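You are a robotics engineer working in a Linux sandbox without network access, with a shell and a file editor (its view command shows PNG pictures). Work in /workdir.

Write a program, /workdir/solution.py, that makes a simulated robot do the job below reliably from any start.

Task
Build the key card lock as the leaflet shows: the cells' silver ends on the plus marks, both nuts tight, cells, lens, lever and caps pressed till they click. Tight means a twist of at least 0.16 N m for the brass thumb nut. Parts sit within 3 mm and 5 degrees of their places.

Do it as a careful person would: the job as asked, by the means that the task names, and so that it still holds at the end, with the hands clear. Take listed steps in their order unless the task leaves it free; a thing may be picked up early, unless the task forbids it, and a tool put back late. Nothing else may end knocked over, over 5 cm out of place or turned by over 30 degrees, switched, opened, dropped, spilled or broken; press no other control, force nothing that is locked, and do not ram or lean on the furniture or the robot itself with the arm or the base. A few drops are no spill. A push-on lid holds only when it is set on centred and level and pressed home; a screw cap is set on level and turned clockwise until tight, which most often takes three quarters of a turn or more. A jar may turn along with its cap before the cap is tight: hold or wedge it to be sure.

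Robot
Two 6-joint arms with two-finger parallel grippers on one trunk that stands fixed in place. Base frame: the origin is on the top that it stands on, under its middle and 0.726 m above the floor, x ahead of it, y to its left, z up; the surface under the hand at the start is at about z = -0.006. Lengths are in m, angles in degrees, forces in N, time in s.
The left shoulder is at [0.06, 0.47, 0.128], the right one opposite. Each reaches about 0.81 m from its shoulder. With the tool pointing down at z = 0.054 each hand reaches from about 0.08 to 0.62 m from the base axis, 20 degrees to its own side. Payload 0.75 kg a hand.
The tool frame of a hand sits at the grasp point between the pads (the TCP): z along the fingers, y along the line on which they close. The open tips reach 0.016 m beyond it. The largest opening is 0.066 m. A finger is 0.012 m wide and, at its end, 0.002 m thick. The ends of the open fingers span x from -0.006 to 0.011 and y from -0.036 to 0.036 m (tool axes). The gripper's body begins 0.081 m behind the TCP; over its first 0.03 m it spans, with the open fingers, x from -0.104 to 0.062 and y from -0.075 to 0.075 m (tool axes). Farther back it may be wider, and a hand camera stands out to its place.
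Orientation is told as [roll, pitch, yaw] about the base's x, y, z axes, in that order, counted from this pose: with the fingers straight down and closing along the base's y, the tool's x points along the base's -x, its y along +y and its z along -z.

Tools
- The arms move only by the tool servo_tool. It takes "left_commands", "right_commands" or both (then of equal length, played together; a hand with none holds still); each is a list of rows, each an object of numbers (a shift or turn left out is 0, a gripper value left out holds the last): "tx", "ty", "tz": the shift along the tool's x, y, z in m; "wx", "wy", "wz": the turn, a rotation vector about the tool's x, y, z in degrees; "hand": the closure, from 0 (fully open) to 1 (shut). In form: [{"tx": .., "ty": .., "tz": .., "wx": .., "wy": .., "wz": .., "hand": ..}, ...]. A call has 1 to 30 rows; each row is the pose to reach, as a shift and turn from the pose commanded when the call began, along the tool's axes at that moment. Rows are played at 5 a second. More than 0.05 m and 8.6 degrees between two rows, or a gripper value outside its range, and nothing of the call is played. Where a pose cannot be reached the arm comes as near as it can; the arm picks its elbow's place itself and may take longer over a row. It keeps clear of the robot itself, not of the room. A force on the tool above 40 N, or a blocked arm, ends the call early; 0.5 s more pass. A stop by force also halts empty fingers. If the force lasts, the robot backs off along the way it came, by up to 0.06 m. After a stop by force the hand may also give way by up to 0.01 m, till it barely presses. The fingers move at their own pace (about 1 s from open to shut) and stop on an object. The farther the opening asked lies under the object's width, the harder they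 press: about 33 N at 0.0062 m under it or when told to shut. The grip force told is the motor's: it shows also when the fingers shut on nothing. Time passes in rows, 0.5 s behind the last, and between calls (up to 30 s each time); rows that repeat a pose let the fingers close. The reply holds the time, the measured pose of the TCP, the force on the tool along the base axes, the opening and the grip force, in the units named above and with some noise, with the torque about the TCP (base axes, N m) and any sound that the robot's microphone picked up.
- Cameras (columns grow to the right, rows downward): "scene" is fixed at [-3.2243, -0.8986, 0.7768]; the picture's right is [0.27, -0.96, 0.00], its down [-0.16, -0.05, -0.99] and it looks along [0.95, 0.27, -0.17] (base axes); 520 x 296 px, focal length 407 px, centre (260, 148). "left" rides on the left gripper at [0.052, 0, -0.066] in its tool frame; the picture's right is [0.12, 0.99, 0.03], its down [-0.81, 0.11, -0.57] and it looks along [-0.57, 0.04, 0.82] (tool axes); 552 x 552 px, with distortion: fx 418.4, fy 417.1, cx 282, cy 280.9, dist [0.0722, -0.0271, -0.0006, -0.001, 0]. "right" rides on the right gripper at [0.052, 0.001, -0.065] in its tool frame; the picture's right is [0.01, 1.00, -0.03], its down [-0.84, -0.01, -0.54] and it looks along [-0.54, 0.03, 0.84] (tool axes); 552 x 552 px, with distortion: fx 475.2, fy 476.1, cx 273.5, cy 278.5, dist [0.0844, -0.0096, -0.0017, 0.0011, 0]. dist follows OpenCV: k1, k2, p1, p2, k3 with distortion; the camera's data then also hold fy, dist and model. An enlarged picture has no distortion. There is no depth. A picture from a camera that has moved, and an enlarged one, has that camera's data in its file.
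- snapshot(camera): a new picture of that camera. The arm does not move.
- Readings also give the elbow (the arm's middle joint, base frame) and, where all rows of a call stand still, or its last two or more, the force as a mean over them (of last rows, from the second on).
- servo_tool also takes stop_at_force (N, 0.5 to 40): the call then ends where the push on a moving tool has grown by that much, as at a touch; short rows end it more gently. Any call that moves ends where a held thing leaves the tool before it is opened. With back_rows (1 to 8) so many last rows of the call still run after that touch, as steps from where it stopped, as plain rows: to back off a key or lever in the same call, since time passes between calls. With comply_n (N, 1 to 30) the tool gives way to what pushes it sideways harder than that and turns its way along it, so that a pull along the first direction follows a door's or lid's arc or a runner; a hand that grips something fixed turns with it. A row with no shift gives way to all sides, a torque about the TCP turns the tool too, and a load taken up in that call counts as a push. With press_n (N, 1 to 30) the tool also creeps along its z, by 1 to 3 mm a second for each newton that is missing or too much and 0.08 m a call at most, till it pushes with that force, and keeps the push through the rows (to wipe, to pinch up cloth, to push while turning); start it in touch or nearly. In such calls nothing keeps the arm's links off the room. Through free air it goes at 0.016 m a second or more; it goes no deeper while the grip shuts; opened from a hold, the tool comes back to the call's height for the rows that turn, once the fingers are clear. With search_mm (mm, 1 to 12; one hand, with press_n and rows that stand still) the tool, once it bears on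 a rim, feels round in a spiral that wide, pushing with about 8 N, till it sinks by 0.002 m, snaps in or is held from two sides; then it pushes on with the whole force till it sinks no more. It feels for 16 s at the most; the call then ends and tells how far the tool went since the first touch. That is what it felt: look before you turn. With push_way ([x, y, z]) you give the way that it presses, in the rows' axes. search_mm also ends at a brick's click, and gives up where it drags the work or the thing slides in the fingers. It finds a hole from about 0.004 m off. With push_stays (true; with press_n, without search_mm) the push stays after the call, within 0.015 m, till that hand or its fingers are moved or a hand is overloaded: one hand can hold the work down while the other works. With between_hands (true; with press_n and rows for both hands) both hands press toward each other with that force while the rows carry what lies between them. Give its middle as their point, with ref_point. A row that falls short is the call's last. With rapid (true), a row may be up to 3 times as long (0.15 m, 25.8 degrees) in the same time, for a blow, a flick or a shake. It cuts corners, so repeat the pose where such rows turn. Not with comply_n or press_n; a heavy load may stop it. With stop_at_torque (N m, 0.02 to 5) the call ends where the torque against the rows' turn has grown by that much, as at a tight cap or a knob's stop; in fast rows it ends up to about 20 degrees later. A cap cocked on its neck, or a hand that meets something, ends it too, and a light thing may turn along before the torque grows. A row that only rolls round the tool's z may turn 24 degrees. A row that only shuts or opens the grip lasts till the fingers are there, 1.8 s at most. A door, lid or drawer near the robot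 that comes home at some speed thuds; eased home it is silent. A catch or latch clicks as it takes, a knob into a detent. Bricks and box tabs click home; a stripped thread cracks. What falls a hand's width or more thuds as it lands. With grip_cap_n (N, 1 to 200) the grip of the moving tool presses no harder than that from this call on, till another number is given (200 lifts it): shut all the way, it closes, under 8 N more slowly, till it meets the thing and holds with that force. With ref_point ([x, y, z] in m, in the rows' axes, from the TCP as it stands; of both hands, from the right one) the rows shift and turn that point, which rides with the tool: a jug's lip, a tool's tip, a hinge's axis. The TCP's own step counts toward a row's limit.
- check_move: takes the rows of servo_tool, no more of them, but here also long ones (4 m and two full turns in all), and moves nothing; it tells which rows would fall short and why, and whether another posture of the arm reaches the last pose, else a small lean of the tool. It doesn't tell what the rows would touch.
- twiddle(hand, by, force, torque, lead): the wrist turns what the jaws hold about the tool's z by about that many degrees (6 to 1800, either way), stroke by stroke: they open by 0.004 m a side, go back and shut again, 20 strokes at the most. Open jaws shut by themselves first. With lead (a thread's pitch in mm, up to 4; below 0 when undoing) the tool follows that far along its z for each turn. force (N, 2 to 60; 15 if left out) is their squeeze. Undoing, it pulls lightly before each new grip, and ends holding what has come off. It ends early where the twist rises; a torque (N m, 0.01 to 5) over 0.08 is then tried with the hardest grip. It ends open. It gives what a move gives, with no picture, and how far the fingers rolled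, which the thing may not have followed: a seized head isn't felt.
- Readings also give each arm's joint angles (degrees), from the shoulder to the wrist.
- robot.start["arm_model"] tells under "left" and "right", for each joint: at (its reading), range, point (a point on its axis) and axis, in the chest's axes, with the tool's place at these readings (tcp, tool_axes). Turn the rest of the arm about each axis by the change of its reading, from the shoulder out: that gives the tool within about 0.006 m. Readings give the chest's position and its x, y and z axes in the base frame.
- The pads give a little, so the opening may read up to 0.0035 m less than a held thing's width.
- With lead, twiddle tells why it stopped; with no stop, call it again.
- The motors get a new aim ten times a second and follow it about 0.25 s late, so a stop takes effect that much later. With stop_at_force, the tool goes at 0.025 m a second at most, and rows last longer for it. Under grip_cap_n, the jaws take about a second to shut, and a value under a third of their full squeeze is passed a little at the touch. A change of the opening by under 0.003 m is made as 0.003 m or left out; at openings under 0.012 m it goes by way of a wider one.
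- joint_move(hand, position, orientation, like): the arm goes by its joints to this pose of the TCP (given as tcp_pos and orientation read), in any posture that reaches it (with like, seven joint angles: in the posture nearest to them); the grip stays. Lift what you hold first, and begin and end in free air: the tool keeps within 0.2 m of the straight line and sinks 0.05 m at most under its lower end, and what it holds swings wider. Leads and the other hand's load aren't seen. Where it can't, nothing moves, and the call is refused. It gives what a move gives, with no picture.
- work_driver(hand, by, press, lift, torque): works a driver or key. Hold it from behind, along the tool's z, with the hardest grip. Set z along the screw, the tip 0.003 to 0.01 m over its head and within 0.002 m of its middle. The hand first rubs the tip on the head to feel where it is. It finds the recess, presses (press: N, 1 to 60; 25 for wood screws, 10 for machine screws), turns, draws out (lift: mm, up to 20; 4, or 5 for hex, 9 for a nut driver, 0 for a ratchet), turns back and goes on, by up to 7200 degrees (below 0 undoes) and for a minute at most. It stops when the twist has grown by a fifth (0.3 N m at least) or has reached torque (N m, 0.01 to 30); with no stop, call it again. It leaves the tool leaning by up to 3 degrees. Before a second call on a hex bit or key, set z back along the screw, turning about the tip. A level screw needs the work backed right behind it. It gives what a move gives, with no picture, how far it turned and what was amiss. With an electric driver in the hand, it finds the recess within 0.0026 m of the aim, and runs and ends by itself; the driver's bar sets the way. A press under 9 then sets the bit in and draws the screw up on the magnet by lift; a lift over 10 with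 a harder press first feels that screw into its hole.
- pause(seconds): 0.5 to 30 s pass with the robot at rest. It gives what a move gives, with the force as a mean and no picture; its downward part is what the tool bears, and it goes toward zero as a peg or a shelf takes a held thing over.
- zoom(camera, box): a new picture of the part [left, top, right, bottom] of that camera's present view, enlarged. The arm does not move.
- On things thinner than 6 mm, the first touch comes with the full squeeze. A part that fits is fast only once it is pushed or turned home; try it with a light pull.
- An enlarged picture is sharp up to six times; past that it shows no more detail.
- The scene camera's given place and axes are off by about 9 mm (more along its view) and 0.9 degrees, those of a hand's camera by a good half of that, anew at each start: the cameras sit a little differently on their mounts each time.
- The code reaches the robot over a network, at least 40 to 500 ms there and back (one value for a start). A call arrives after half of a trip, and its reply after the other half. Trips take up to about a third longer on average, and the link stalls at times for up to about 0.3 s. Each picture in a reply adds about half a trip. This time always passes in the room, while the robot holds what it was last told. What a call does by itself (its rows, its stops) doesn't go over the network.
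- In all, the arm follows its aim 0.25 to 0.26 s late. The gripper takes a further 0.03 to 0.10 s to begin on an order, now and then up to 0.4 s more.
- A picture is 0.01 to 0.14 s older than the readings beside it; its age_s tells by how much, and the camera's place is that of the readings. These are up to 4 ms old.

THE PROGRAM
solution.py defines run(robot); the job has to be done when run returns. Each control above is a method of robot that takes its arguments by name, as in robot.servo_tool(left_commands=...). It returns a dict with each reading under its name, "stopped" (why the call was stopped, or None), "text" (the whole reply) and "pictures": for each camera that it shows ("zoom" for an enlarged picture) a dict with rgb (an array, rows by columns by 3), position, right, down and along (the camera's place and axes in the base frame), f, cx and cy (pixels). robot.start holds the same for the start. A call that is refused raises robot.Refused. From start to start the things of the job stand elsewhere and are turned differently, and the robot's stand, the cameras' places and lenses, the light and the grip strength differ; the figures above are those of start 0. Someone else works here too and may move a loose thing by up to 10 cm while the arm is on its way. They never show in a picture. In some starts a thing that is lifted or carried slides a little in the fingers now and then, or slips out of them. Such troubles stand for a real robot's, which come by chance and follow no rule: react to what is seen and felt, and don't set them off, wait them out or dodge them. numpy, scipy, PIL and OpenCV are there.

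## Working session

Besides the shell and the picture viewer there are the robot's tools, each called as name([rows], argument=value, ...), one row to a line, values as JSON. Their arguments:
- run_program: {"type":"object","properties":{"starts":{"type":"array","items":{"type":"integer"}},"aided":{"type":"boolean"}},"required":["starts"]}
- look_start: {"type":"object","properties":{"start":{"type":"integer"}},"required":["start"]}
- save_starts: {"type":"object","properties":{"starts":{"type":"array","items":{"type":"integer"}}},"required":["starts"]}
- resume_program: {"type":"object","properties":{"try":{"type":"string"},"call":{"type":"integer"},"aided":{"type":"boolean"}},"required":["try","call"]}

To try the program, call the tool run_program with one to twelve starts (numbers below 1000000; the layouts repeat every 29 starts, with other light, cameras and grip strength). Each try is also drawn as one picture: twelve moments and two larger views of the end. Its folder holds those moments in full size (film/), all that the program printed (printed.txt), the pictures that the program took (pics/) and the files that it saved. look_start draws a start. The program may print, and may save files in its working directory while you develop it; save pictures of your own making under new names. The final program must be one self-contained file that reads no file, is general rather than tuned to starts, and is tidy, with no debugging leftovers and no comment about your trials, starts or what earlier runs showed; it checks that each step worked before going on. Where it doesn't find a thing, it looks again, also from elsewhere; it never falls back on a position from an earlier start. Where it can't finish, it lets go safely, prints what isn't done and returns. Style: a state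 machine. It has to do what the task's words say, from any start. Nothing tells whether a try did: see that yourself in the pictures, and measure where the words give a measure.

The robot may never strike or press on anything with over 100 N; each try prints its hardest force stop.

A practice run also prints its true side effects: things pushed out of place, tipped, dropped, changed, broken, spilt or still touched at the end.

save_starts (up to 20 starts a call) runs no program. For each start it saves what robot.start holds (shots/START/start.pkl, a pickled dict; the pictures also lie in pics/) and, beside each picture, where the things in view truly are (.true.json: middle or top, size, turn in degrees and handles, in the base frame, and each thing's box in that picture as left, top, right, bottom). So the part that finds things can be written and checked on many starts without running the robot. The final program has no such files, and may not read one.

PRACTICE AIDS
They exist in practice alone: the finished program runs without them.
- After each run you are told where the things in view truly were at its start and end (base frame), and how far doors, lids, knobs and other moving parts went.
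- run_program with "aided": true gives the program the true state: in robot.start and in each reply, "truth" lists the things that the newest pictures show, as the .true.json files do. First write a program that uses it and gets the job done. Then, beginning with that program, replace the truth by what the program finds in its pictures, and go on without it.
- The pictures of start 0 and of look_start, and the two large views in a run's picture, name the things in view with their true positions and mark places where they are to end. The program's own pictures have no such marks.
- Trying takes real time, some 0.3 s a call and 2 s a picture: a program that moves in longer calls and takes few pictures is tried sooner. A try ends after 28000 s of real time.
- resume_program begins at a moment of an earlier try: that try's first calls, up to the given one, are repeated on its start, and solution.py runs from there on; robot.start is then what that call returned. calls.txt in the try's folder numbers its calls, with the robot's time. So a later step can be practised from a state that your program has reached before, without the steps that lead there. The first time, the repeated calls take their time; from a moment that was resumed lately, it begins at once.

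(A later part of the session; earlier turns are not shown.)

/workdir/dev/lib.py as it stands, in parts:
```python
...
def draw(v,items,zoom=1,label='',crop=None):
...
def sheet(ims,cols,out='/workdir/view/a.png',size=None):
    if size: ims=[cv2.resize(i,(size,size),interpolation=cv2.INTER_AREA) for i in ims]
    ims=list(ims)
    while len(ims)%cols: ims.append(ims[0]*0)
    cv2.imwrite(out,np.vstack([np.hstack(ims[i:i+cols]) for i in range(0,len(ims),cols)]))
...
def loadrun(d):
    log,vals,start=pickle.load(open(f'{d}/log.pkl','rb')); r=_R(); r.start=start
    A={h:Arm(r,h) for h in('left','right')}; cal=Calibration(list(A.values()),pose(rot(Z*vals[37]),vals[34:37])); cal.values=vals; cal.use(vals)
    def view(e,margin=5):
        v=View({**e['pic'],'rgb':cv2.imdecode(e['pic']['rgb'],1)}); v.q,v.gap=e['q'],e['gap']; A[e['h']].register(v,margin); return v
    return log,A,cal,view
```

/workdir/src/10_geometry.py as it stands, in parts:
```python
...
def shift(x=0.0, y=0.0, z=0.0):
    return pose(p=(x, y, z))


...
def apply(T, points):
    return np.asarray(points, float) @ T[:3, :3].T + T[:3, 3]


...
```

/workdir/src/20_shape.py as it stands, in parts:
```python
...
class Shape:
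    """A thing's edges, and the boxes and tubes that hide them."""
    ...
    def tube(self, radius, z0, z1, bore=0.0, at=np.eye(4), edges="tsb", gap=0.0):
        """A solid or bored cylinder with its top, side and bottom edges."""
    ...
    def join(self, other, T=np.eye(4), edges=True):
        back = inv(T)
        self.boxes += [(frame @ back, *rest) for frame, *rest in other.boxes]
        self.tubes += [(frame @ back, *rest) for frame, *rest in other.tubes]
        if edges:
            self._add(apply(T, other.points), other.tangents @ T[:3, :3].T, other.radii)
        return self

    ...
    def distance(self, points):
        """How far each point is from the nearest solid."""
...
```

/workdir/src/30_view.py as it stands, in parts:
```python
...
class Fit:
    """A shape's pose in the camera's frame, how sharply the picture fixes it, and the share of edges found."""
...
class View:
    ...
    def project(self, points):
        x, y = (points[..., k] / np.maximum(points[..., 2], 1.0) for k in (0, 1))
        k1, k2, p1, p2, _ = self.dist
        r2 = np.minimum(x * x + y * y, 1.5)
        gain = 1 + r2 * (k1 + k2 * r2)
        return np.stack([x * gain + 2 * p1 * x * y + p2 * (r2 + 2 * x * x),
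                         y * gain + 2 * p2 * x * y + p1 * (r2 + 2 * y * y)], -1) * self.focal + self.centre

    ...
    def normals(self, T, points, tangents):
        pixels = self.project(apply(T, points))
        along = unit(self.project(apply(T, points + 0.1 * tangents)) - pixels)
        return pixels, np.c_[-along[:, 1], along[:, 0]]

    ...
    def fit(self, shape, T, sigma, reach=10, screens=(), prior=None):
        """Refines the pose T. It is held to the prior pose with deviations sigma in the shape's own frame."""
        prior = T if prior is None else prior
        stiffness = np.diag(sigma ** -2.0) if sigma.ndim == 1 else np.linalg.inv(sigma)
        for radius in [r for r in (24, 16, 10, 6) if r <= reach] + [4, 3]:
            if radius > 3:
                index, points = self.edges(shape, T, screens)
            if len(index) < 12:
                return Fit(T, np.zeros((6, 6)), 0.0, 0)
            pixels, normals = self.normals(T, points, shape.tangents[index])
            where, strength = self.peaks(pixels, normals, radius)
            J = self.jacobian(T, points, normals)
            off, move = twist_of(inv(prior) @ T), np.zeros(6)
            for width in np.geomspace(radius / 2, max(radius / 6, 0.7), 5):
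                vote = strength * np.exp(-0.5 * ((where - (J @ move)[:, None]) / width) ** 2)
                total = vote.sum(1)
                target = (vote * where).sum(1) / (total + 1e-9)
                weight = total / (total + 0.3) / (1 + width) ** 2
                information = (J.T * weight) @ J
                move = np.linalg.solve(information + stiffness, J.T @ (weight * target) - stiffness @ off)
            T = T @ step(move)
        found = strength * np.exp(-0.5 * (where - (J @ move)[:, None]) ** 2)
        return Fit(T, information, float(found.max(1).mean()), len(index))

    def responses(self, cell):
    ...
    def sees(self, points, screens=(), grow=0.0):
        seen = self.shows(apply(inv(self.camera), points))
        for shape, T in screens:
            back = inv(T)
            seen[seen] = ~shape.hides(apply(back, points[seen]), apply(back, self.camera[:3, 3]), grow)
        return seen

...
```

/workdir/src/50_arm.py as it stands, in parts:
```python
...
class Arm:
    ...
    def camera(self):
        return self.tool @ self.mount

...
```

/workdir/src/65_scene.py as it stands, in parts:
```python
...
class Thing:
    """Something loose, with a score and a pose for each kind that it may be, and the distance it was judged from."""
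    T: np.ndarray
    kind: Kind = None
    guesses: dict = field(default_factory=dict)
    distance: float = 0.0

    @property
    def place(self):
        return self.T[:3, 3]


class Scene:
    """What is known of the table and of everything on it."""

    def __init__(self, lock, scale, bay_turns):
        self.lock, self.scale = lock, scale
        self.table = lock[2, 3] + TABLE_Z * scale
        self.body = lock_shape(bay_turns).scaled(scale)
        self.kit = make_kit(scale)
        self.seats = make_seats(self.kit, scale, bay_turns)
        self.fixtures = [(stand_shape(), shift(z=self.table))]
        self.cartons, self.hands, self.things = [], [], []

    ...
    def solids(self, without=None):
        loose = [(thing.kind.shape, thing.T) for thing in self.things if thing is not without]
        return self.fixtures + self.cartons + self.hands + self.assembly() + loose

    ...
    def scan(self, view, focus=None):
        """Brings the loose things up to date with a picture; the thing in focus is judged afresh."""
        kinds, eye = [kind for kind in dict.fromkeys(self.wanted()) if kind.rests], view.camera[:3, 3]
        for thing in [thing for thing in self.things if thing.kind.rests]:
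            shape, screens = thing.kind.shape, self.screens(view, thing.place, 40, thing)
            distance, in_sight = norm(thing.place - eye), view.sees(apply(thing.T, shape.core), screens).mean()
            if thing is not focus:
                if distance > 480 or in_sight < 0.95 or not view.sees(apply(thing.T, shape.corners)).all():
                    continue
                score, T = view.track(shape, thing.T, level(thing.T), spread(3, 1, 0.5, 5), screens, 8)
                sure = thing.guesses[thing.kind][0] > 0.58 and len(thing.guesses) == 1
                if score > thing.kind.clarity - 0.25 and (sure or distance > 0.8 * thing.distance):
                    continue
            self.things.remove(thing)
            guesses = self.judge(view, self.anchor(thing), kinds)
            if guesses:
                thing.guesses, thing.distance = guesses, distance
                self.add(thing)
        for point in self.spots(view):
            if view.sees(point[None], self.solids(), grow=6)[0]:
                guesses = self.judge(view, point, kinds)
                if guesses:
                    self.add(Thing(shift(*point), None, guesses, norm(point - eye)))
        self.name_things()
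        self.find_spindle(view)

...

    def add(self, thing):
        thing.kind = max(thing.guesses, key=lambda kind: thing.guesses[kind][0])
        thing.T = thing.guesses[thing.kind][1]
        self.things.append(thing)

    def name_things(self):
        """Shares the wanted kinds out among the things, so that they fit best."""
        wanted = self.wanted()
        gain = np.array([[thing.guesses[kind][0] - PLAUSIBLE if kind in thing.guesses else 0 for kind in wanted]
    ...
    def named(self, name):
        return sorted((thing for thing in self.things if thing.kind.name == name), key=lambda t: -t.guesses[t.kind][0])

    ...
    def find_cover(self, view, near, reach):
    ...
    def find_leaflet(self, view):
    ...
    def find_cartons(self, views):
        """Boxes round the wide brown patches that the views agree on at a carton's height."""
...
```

View /workdir/view/a.png

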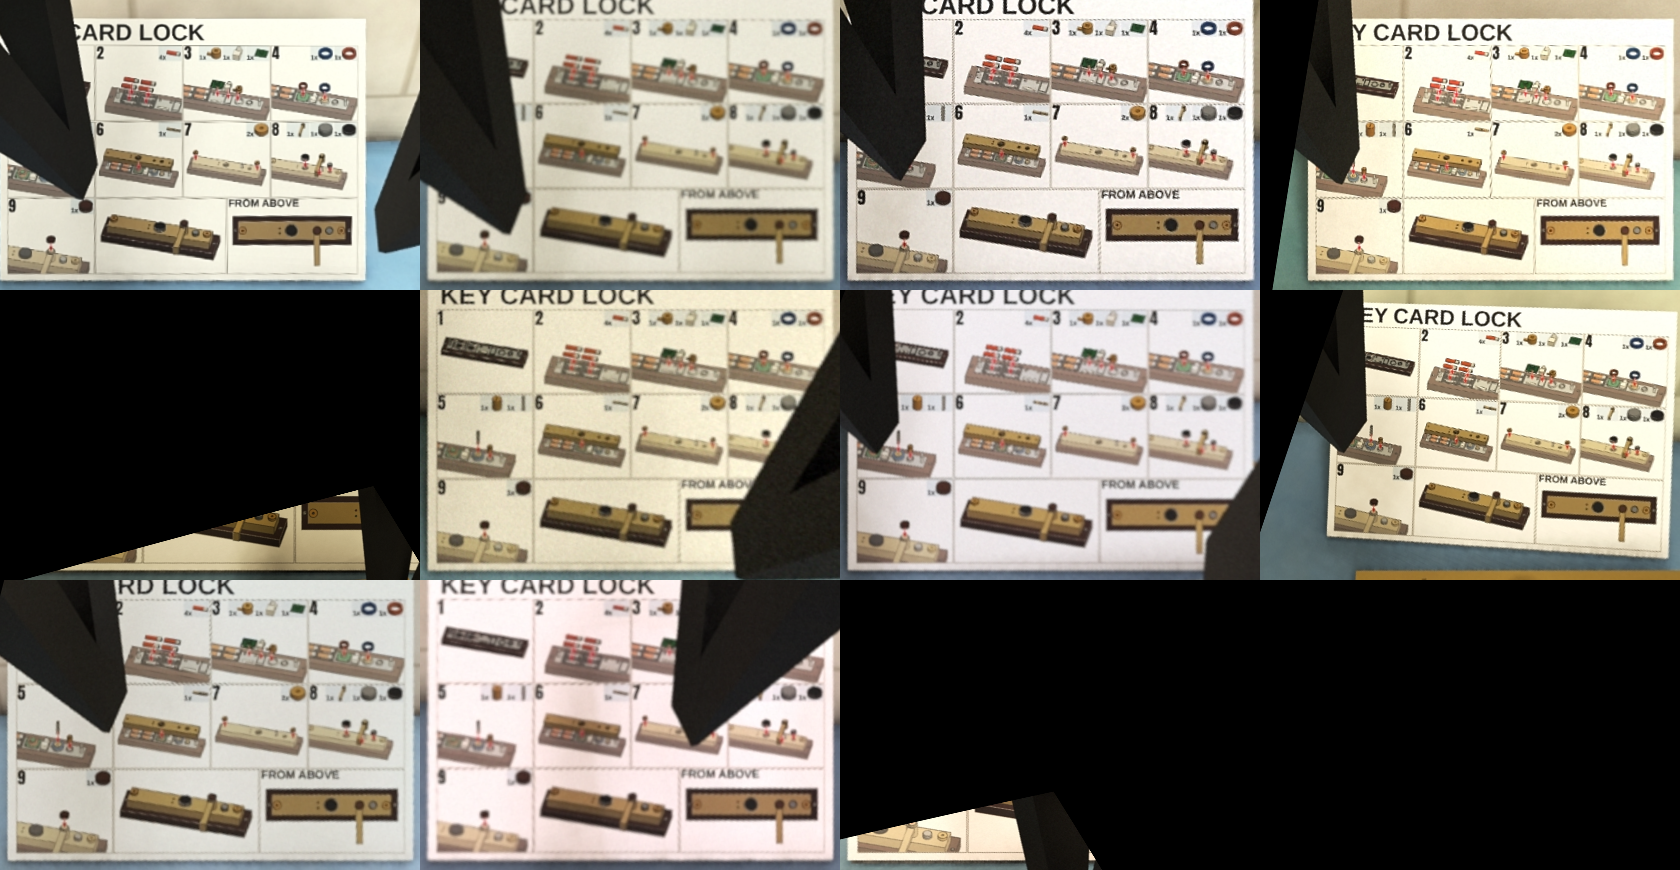

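View /workdir/view/parts0.png

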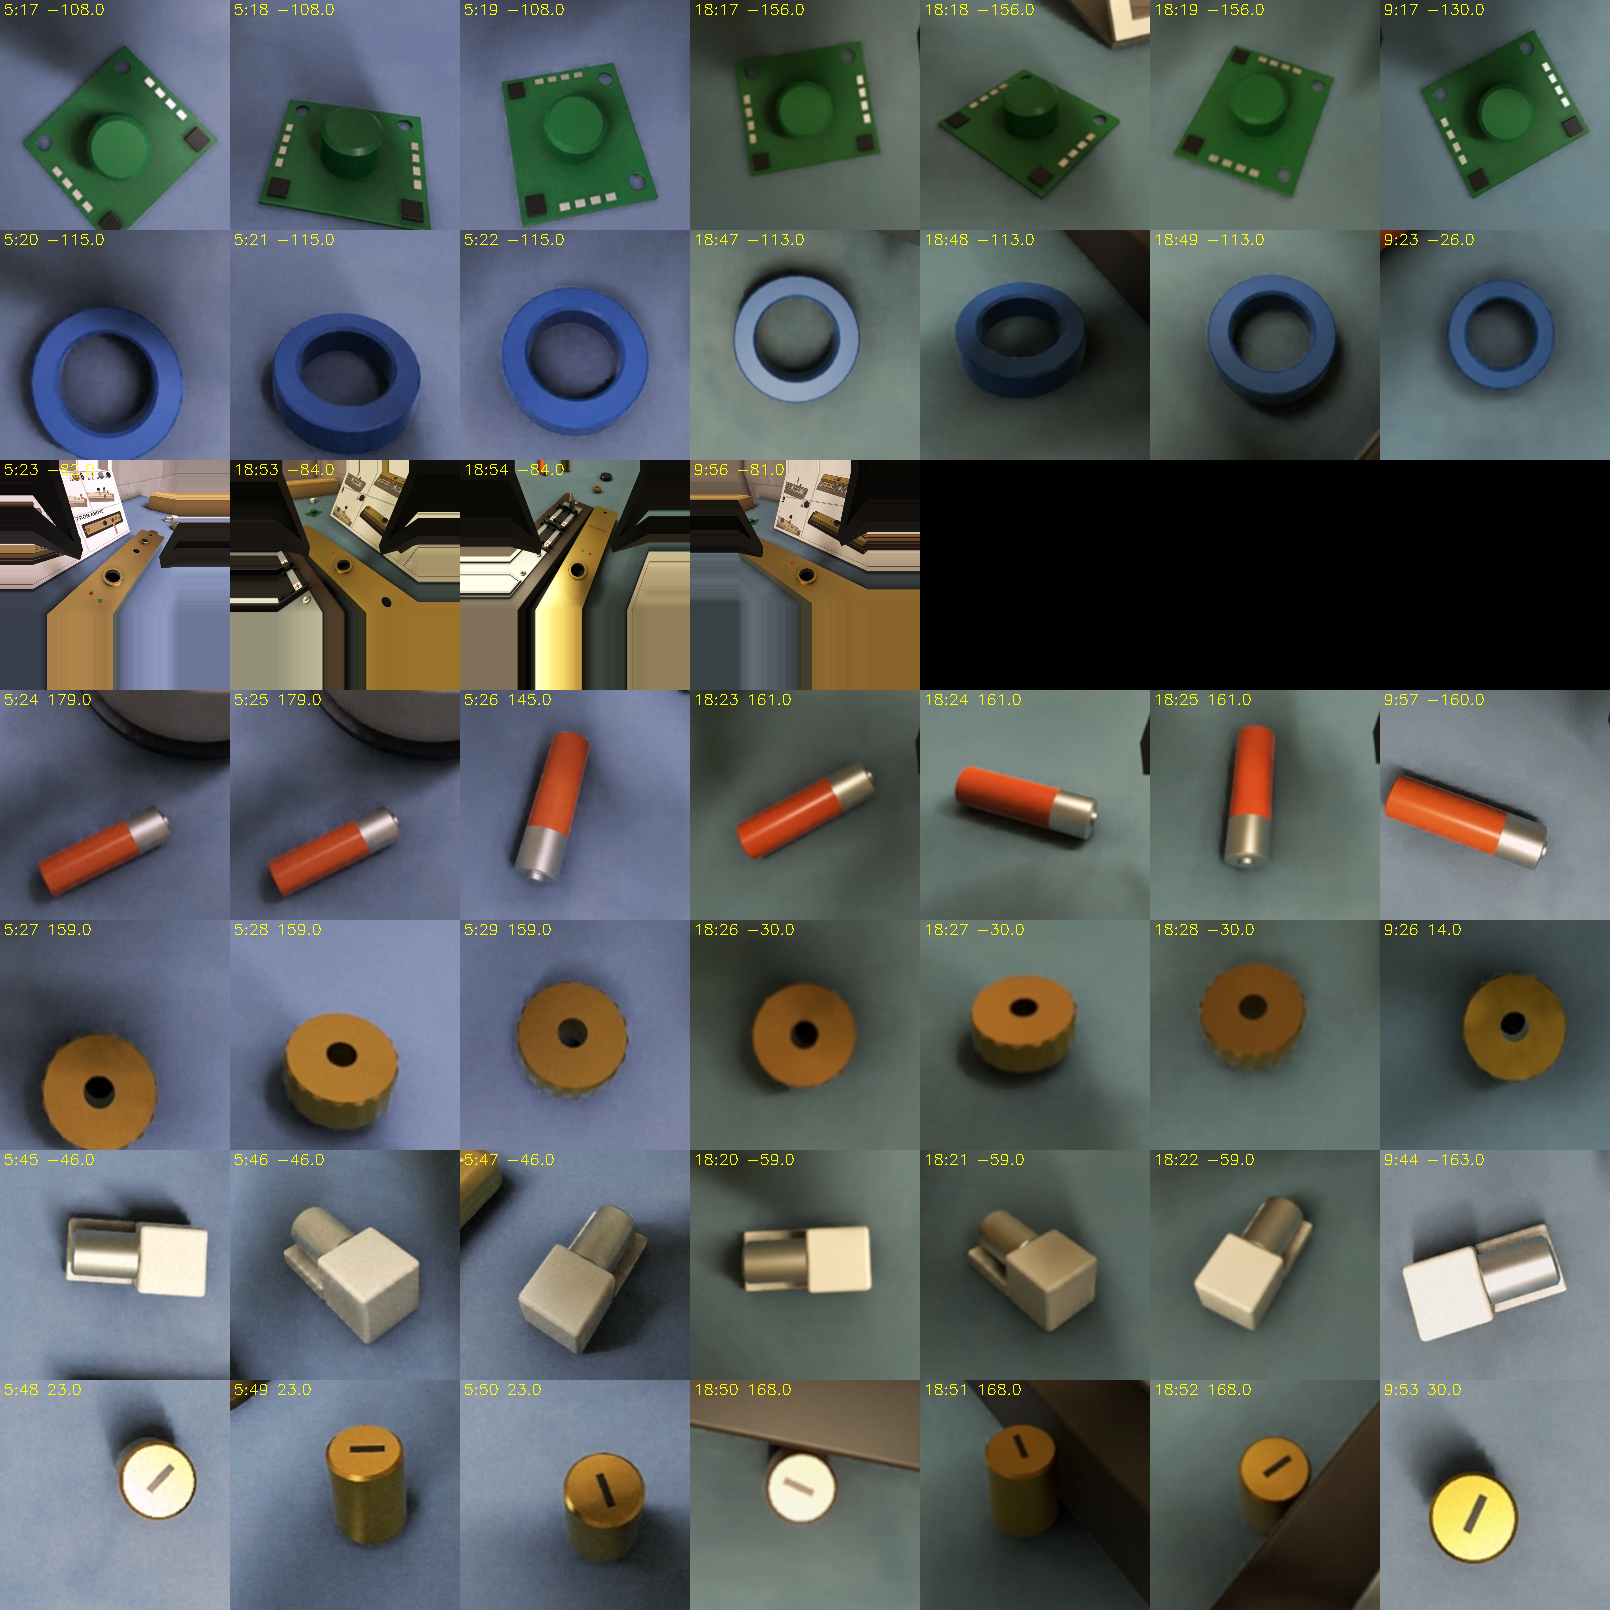

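```bash
cd /workdir/dev; cat > v1.py <<'E'
from lib import *
log,A,cal,view=loadrun('../runs/013_start0')
ims=[cv2.resize(view(e).rgb[::-1,::-1,::-1],None,fx=1.4,fy=1.4,interpolation=cv2.INTER_CUBIC) for e in log if e['tag'] in('cal',)][0::7]
sheet(ims,2)
E
python v1.py
```

```text
(no output)
```

View /workdir/view/a.png

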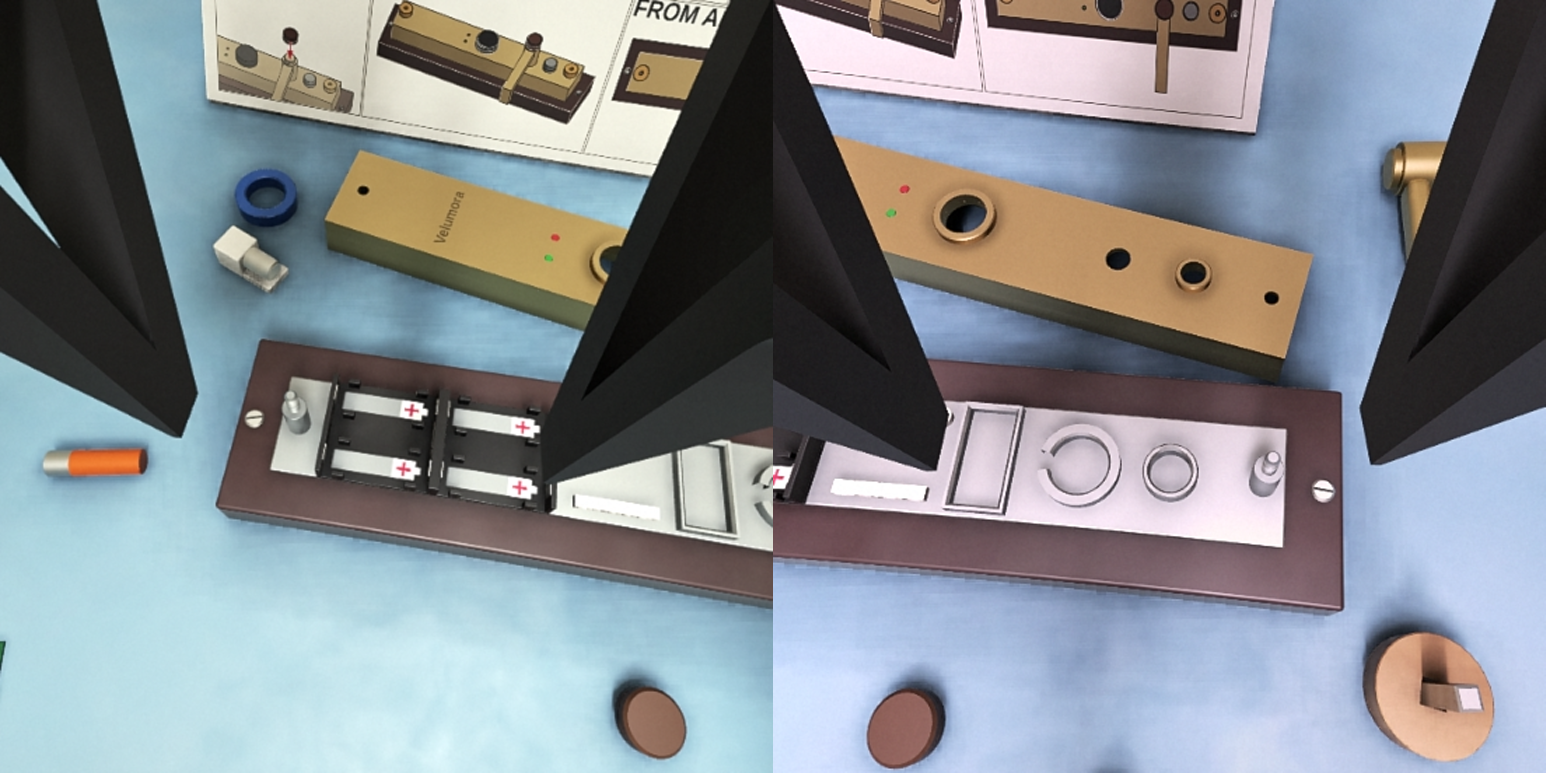

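View /workdir/view/parts1.png

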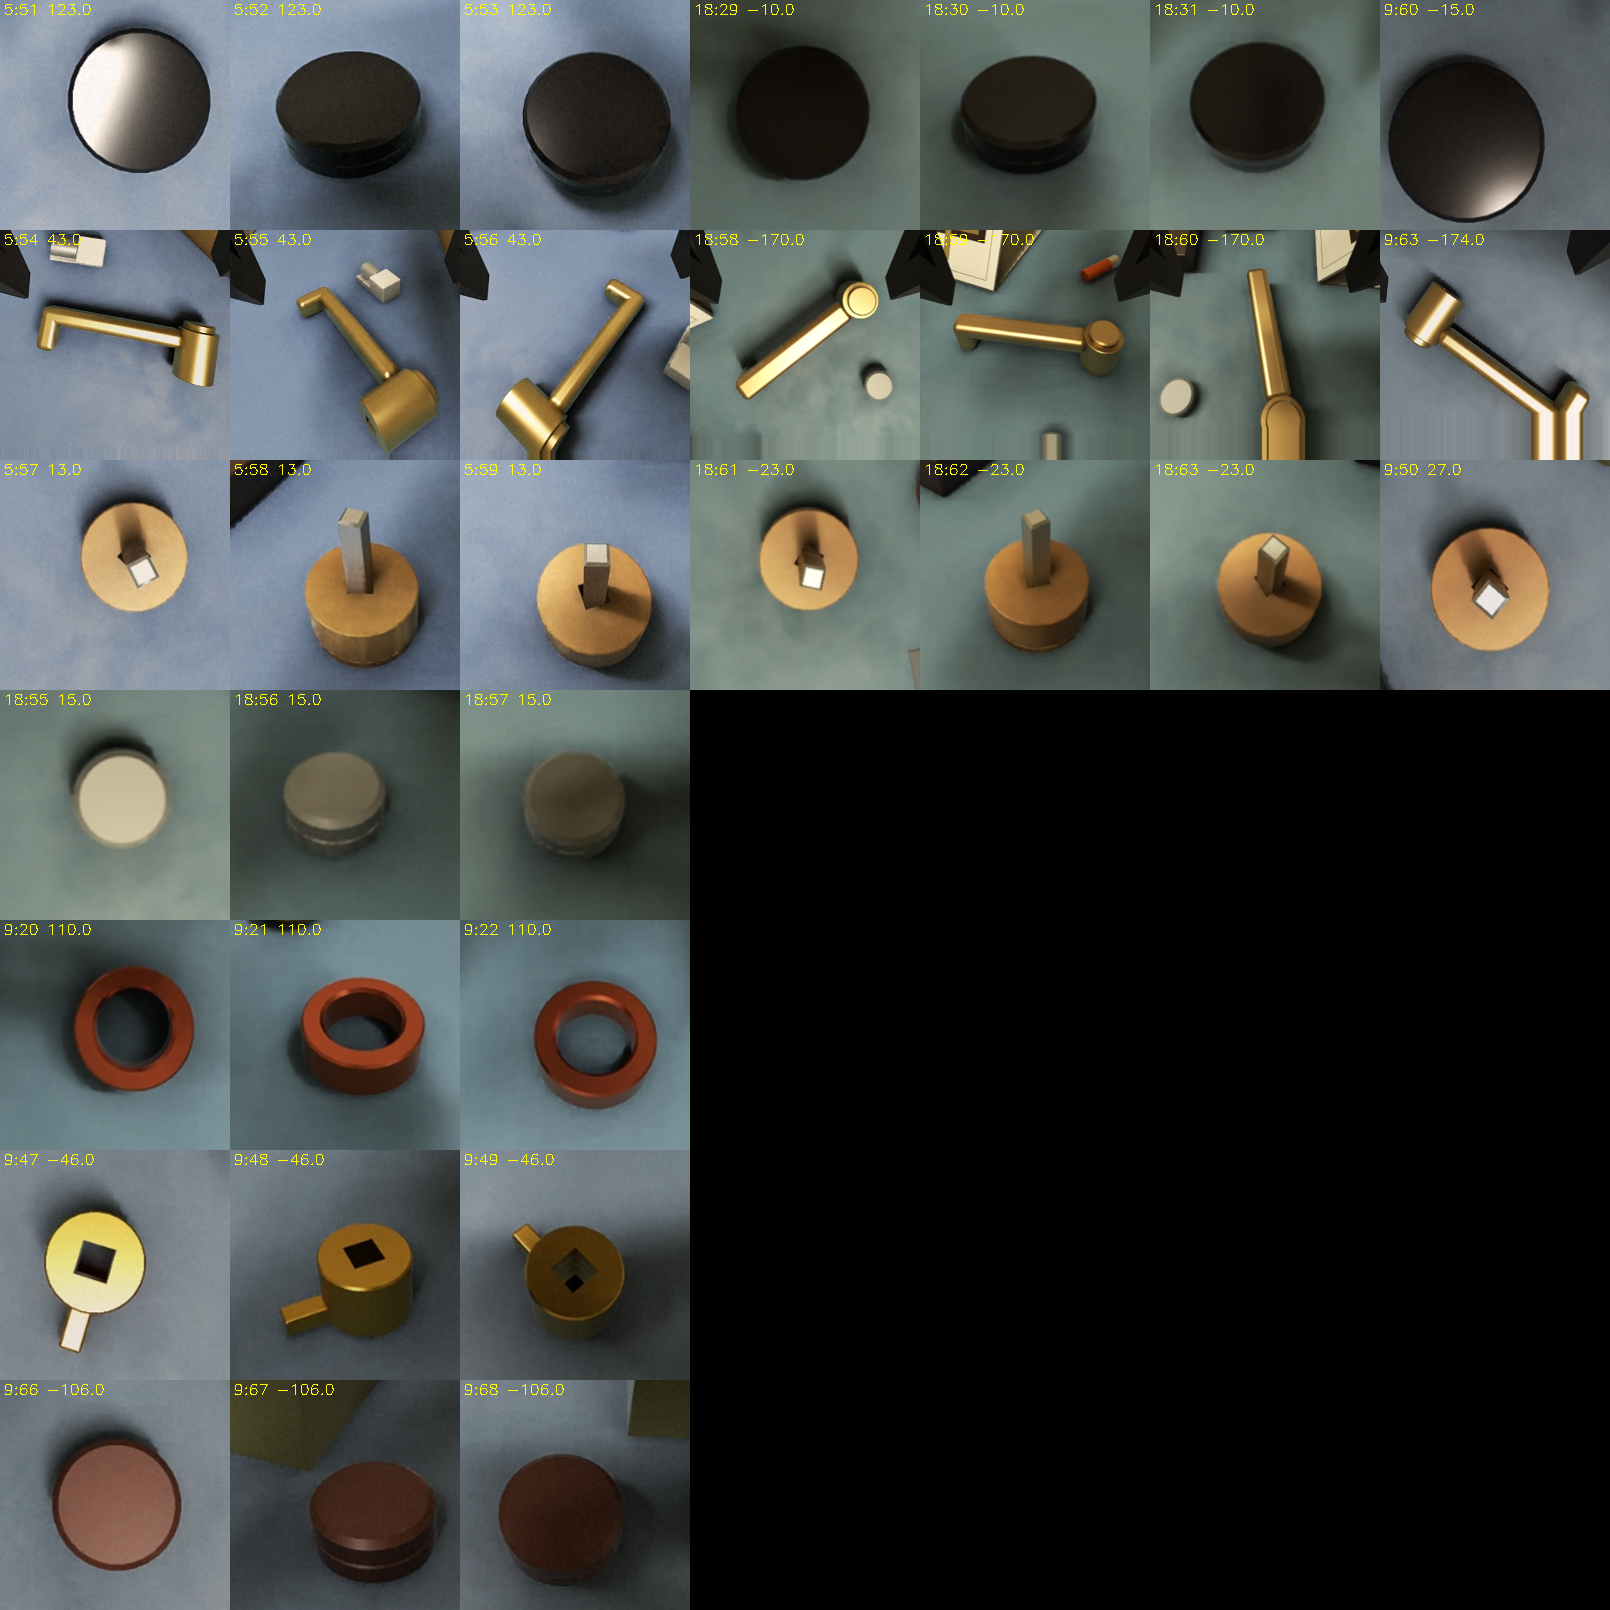

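```bash
cd /workdir; df -h . | tail -1; du -sh runs; python - <<'E'
import re
p='/workdir/src/30_view.py'; s=open(p).read()
s=s.replace('''        found = strength * np.exp(-0.5 * (where - (J @ move)[:, None]) ** 2)
        return Fit(T, information, float(found.max(1).mean()), len(index))
''','''        found = (strength * np.exp(-0.5 * (where - (J @ move)[:, None]) ** 2)).max(1)
        shown, expected = (np.linalg.det((normals.T * w) @ normals + 3 * np.mean(w) * np.eye(2)) for w in (found, 1))
        return Fit(T, information, float(np.sqrt(max(shown, 0) / expected)), len(index))
''')
open(p,'w').write(s)
p='/workdir/src/65_scene.py'; s=open(p).read()
s=s.replace('''    def add(self, thing):
        thing.kind = max(thing.guesses, key=lambda kind: thing.guesses[kind][0])
        thing.T = thing.guesses[thing.kind][1]
        self.things.append(thing)
''','''    def add(self, thing):
        """Notes a thing, unless a likelier one takes up its room."""
        thing.kind = max(thing.guesses, key=lambda kind: thing.guesses[kind][0])
        thing.T = thing.guesses[thing.kind][1]
        rivals = [other for other in self.things if other.kind.rests and (thing.overlaps(other) or other.overlaps(thing))]
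        if all(thing.weight > other.weight for other in rivals):
            self.things = [other for other in self.things if other not in rivals] + [thing]
''')
s=s.replace('''    @property
    def place(self):
        return self.T[:3, 3]
''','''    @property
    def place(self):
        return self.T[:3, 3]

    @property
    def score(self):
        return self.guesses[self.kind][0]

    @property
    def weight(self):
        return (self.score - 0.35) * np.sqrt(len(self.kind.shape.points))

    def overlaps(self, other):
        inside = other.kind.shape.distance(apply(inv(other.T) @ self.T, self.kind.shape.core)) < 0
        return inside.mean() > 0.15 or norm(self.place - other.place) < 9
''')
s=s.replace('''            shape, screens = thing.kind.shape, self.screens(view, thing.place, 40, thing)
''','''            if thing not in self.things:
                continue
            shape, screens = thing.kind.shape, self.screens(view, thing.place, 40, thing)
''')
s=s.replace("thing.guesses[thing.kind][0] > 0.58","thing.score > 0.58").replace("key=lambda t: -t.guesses[t.kind][0]","key=lambda thing: -thing.score")
open(p,'w').write(s)
E
cd dev; (python t_scan.py ../runs/013_start{0,1,3,4,7,12} > /tmp/a.txt &  python t_scan.py ../runs/013_start{15,18,23,34,35} > /tmp/b.txt; wait); cat /tmp/a.txt /tmp/b.txt | sed 's/carton [0-9]* \[[^]]*\]//g'; python - <<'E'
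from lib import *
log,A,cal,view=loadrun('../runs/013_start0'); print(log[3]['truth'][:3])
E
```

```text
/dev/vda        252G  3.0G   79G   4% /
1.2G	runs
_start0 (True, True) 2 2+27s   | extra [('cell', 0.5, [540.0, 268.0]), ('cell', 0.46, [515.0, -619.0]), ('cell', 0.47, [393.0, -496.0]), ('lever', 0.44, [428.0, -636.0]), ('cell', 0.43, [478.0, -635.0]), ('cell', 0.49, [391.0, -464.0])]
_start1 (True, True) 2 2+23s MISS orange lock cell [610. 378.  -2.] MISS orange lock cell [521. 416.  -2.] | extra [('lever cap', 0.68, [171.0, 155.0]), ('holder', 0.61, [142.0, -245.0]), ('cell', 0.46, [535.0, 404.0]), ('cell', 0.47, [540.0, 222.0])]
_start3 (True, True) 2 1+20s MISS reader coil [-40. 193.   3.] MISS brass thumb nut [ 197. -377.    4.] | extra [('lever', 0.45, [-30.0, 199.0]), ('lever cap', 0.65, [197.0, 309.0]), ('holder', 0.76, [297.0, -290.0]), ('keyhole cap', 0.69, [196.0, -379.0])]
_start4 (True, True) 2 1+25s MISS brass thumb nut [ 254. -456.    5.]  | extra [('cell', 0.46, [516.0, -348.0]), ('keyhole cap', 0.6, [249.0, -456.0]), ('lever', 0.43, [571.0, -362.0])]
_start7 (True, True) 2 2+27s MISS lock motor [585. 371.   8.] | extra [('holder', 0.67, [226.0, -197.0]), ('cell', 0.48, [519.0, 88.0]), ('lever cap', 0.7, [358.0, 307.0]), ('motor', 0.46, [595.0, 351.0]), ('keyhole cap', 0.43, [588.0, 376.0]), ('lever', 0.46, [250.0, -448.0]), ('key cylinder', 0.59, [99.0, -350.0])]
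start12 (True, True) 2 1+20s MISS lock motor [195. 316.   1.] | extra [('cell', 0.47, [190.0, 317.0]), ('holder', 0.72, [240.0, -131.0]), ('cell', 0.5, [506.0, 216.0]), ('lever cap', 0.65, [264.0, -372.0]), ('lever', 0.43, [553.0, -88.0]), ('lever', 0.47, [-24.0, -335.0])]
start15 (True, True) 2 2+19s MISS door lever [ 409. -168.   18.]   | extra [('lever', 0.68, [405.0, -222.0]), ('cell', 0.45, [422.0, -118.0])]
start18 (True, True) 2 1+19s MISS orange lock cell [ 155. -384.    6.] | extra [('cell', 0.43, [490.0, 205.0]), ('holder', 0.78, [221.0, -323.0]), ('cell', 0.43, [402.0, -181.0])]
start23 (True, True) 2 1+20s   | extra []
start34 (True, True) 2 1+17s   | extra []
start35 (True, True) 2 1+29s   | extra [('cell', 0.49, [487.0, 219.0]), ('lever', 0.6, [487.0, 263.0]), ('cell', 0.43, [509.0, -598.0])]
[{'name': 'lever hub', 'centre': [0.146, -0.03, 0.002], 'size': [0.034, 0.023, 0.017], 'yaw': -12.0, 'tilt': 0, 'foot_top_z': [-0.006, 0.01]}, {'name': 'lock cover', 'centre': [0.403, 0.037, 0.01], 'size': [0.329, 0.056, 0.032], 'yaw': -109.0, 'tilt': 0, 'foot_top_z': [-0.006, 0.026]}, {'name': 'orange lock cell', 'centre': [0.289, 0.31, 0.0], 'size': [0.047, 0.013, 0.013], 'yaw': 93.0, 'tilt': 0, 'foot_top_z': [-0.006, 0.006]}]
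```

```bash
cd /workdir/dev; cat > v1.py <<'E'
from lib import *
ims=[]
for st,c in ((1,(610,378,-2)),(1,(521,416,-2)),(3,(-40,193,3)),(3,(197,-377,4)),(4,(254,-456,5)),(7,(585,371,8)),(12,(195,316,1)),(15,(409,-168,18)),(18,(155,-384,6)),(35,(487,263,5))):
    log,A,cal,view=loadrun(f'../runs/013_start{st}'); c=np.array(c,float); row=[]
    for e in log:
        if e['tag']!='survey': continue
        v=view(e)
        if v.sees(c[None])[0]:
            d=norm(c-v.camera[:3,3]); u,w=v.project(apply(inv(v.camera),c)); row.append((d,draw(v,[],1.6,f'{st} {d:.0f}',(u,w,80))))
    row=[r[1] for r in sorted(row,key=first)[:3]]
    while len(row)<3: row.append(np.zeros((256,256,3),np.uint8))
    ims+=row
sheet(ims,6)
E
python v1.py
```

```text
(no output)
```

View /workdir/view/a.png

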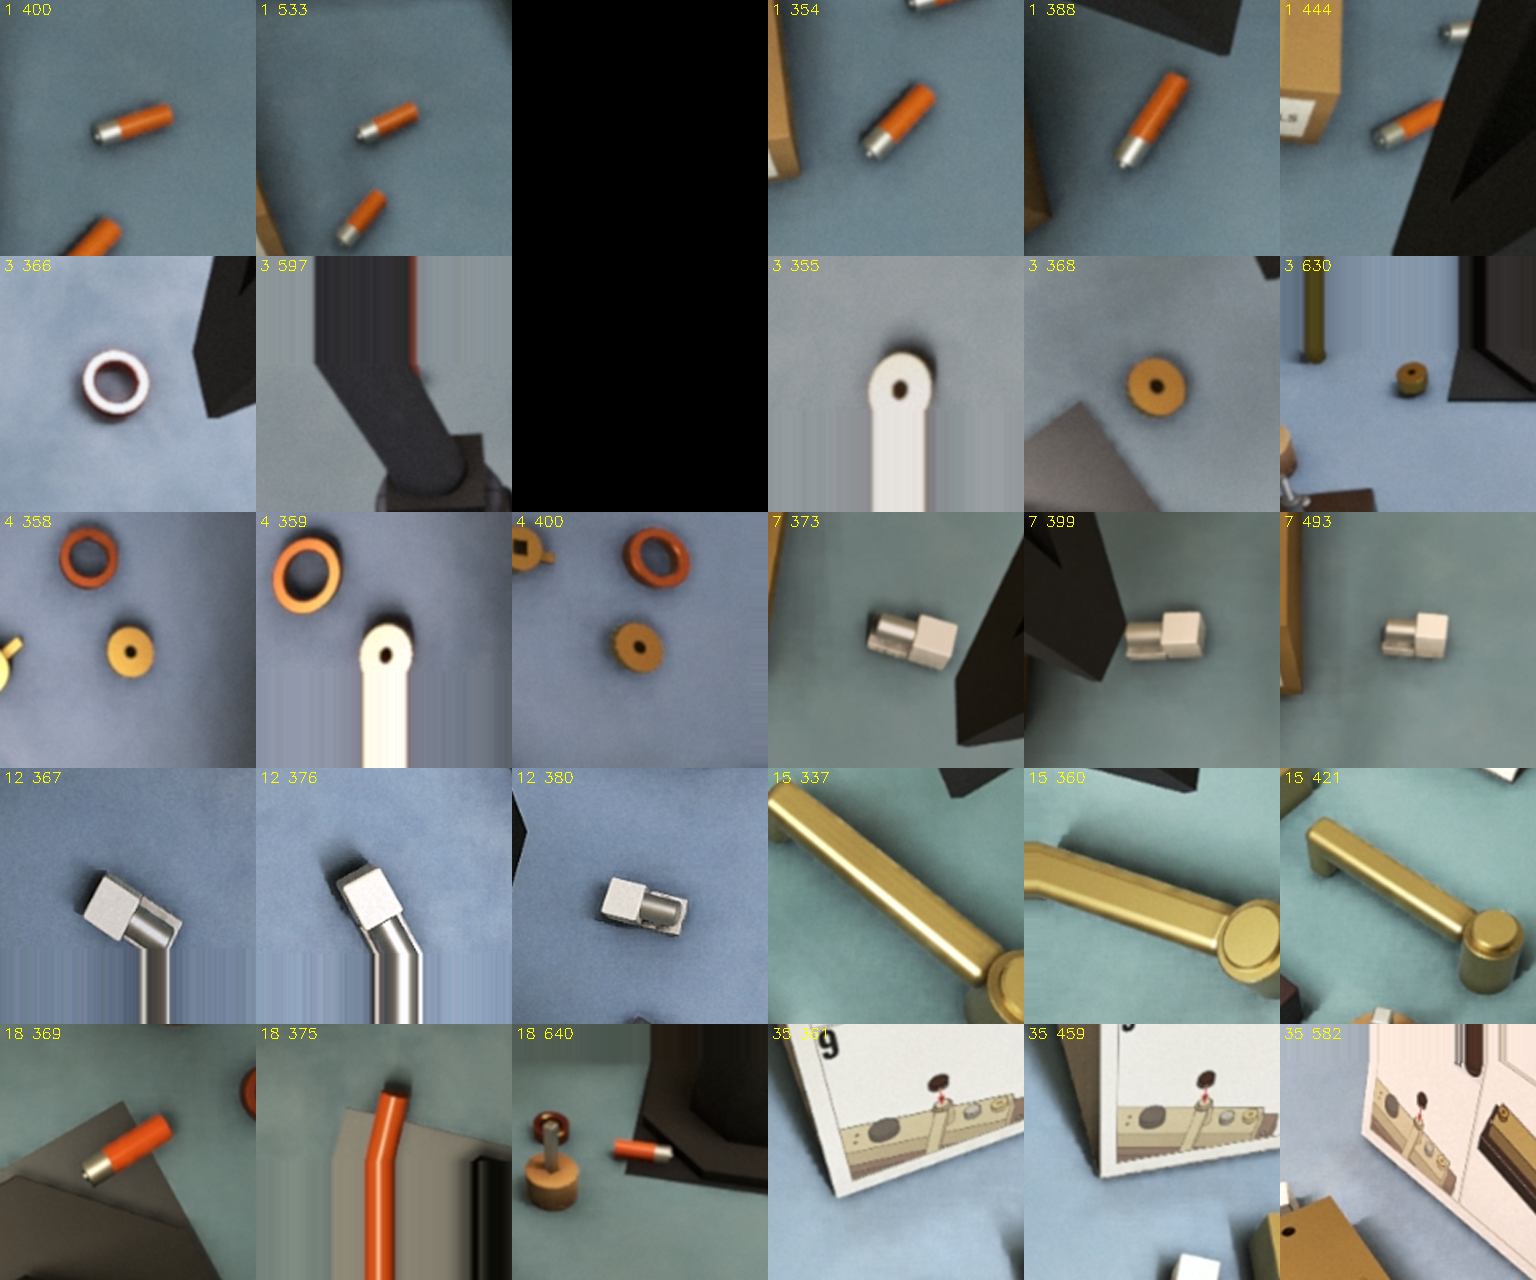

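```bash
cd /workdir/dev; cat >> lib.py <<'E'
def overlay(v,sc,zoom=1,label='',crop=None):
    items=[]
    for S,T in sc.solids():
        if not len(S.points):
            s=Shape(4)
            for f,lo,hi in S.boxes: s.join(Shape(4).box(lo[0],hi[0],lo[1],hi[1],lo[2],hi[2]),inv(f))
            for f,r,b,z0,z1 in S.tubes: s.tube(r,z0,z1,at=inv(f))
            S=s
        items.append((S,inv(v.camera)@T))
    return draw(v,items,zoom,label,crop)
def scene13(d,scan=True):
    log,A,cal,view=loadrun(d); sc=Scene(cal.lock,cal.scale,[0]*4)
    V=[view(e) for e in log if e['tag']=='survey']; Lf=[view(e) for e in log if e['tag']=='leaflet']; Ov=[view(e) for e in log if e['tag']=='over']
    ok=any(sc.find_leaflet(v) for v in Lf),any(sc.find_cover(v,cal.lock@shift(y=140),130) for v in Ov+Lf)
    sc.find_cartons(V)
    for v in V*scan: sc.scan(v)
    return sc,V,A,log
E
cat > v1.py <<'E'
from lib import *
cv2.setNumThreads(1)
ims=[]
for st,c in ((1,(610,378,-2)),(7,(585,371,8)),(15,(409,-168,18)),(18,(155,-384,6)),(35,(487,263,5)),(0,(393,-496,0))):
    sc,V,A,log=scene13(f'../runs/013_start{st}',st in(1,7,15)); c=np.array(c,float)
    v=min((v for v in V if v.sees(c[None])[0]),key=lambda v:norm(c-v.camera[:3,3])); ims.append(overlay(v,sc,1,str(st))); print(st,sc.table,sc.scale)
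sheet(ims,3)
E
python v1.py
```

```text
1 -6.89999071141872 1.0111503645604893
7 -0.958280716695306 1.006197224691357
15 0.39081912811086283 1.0236872565374415
18 0.6195110361593059 0.9552638129323314
35 2.0007481330415686 1.0274153900807037
0 -3.583582698768012 0.9317166662002344
```

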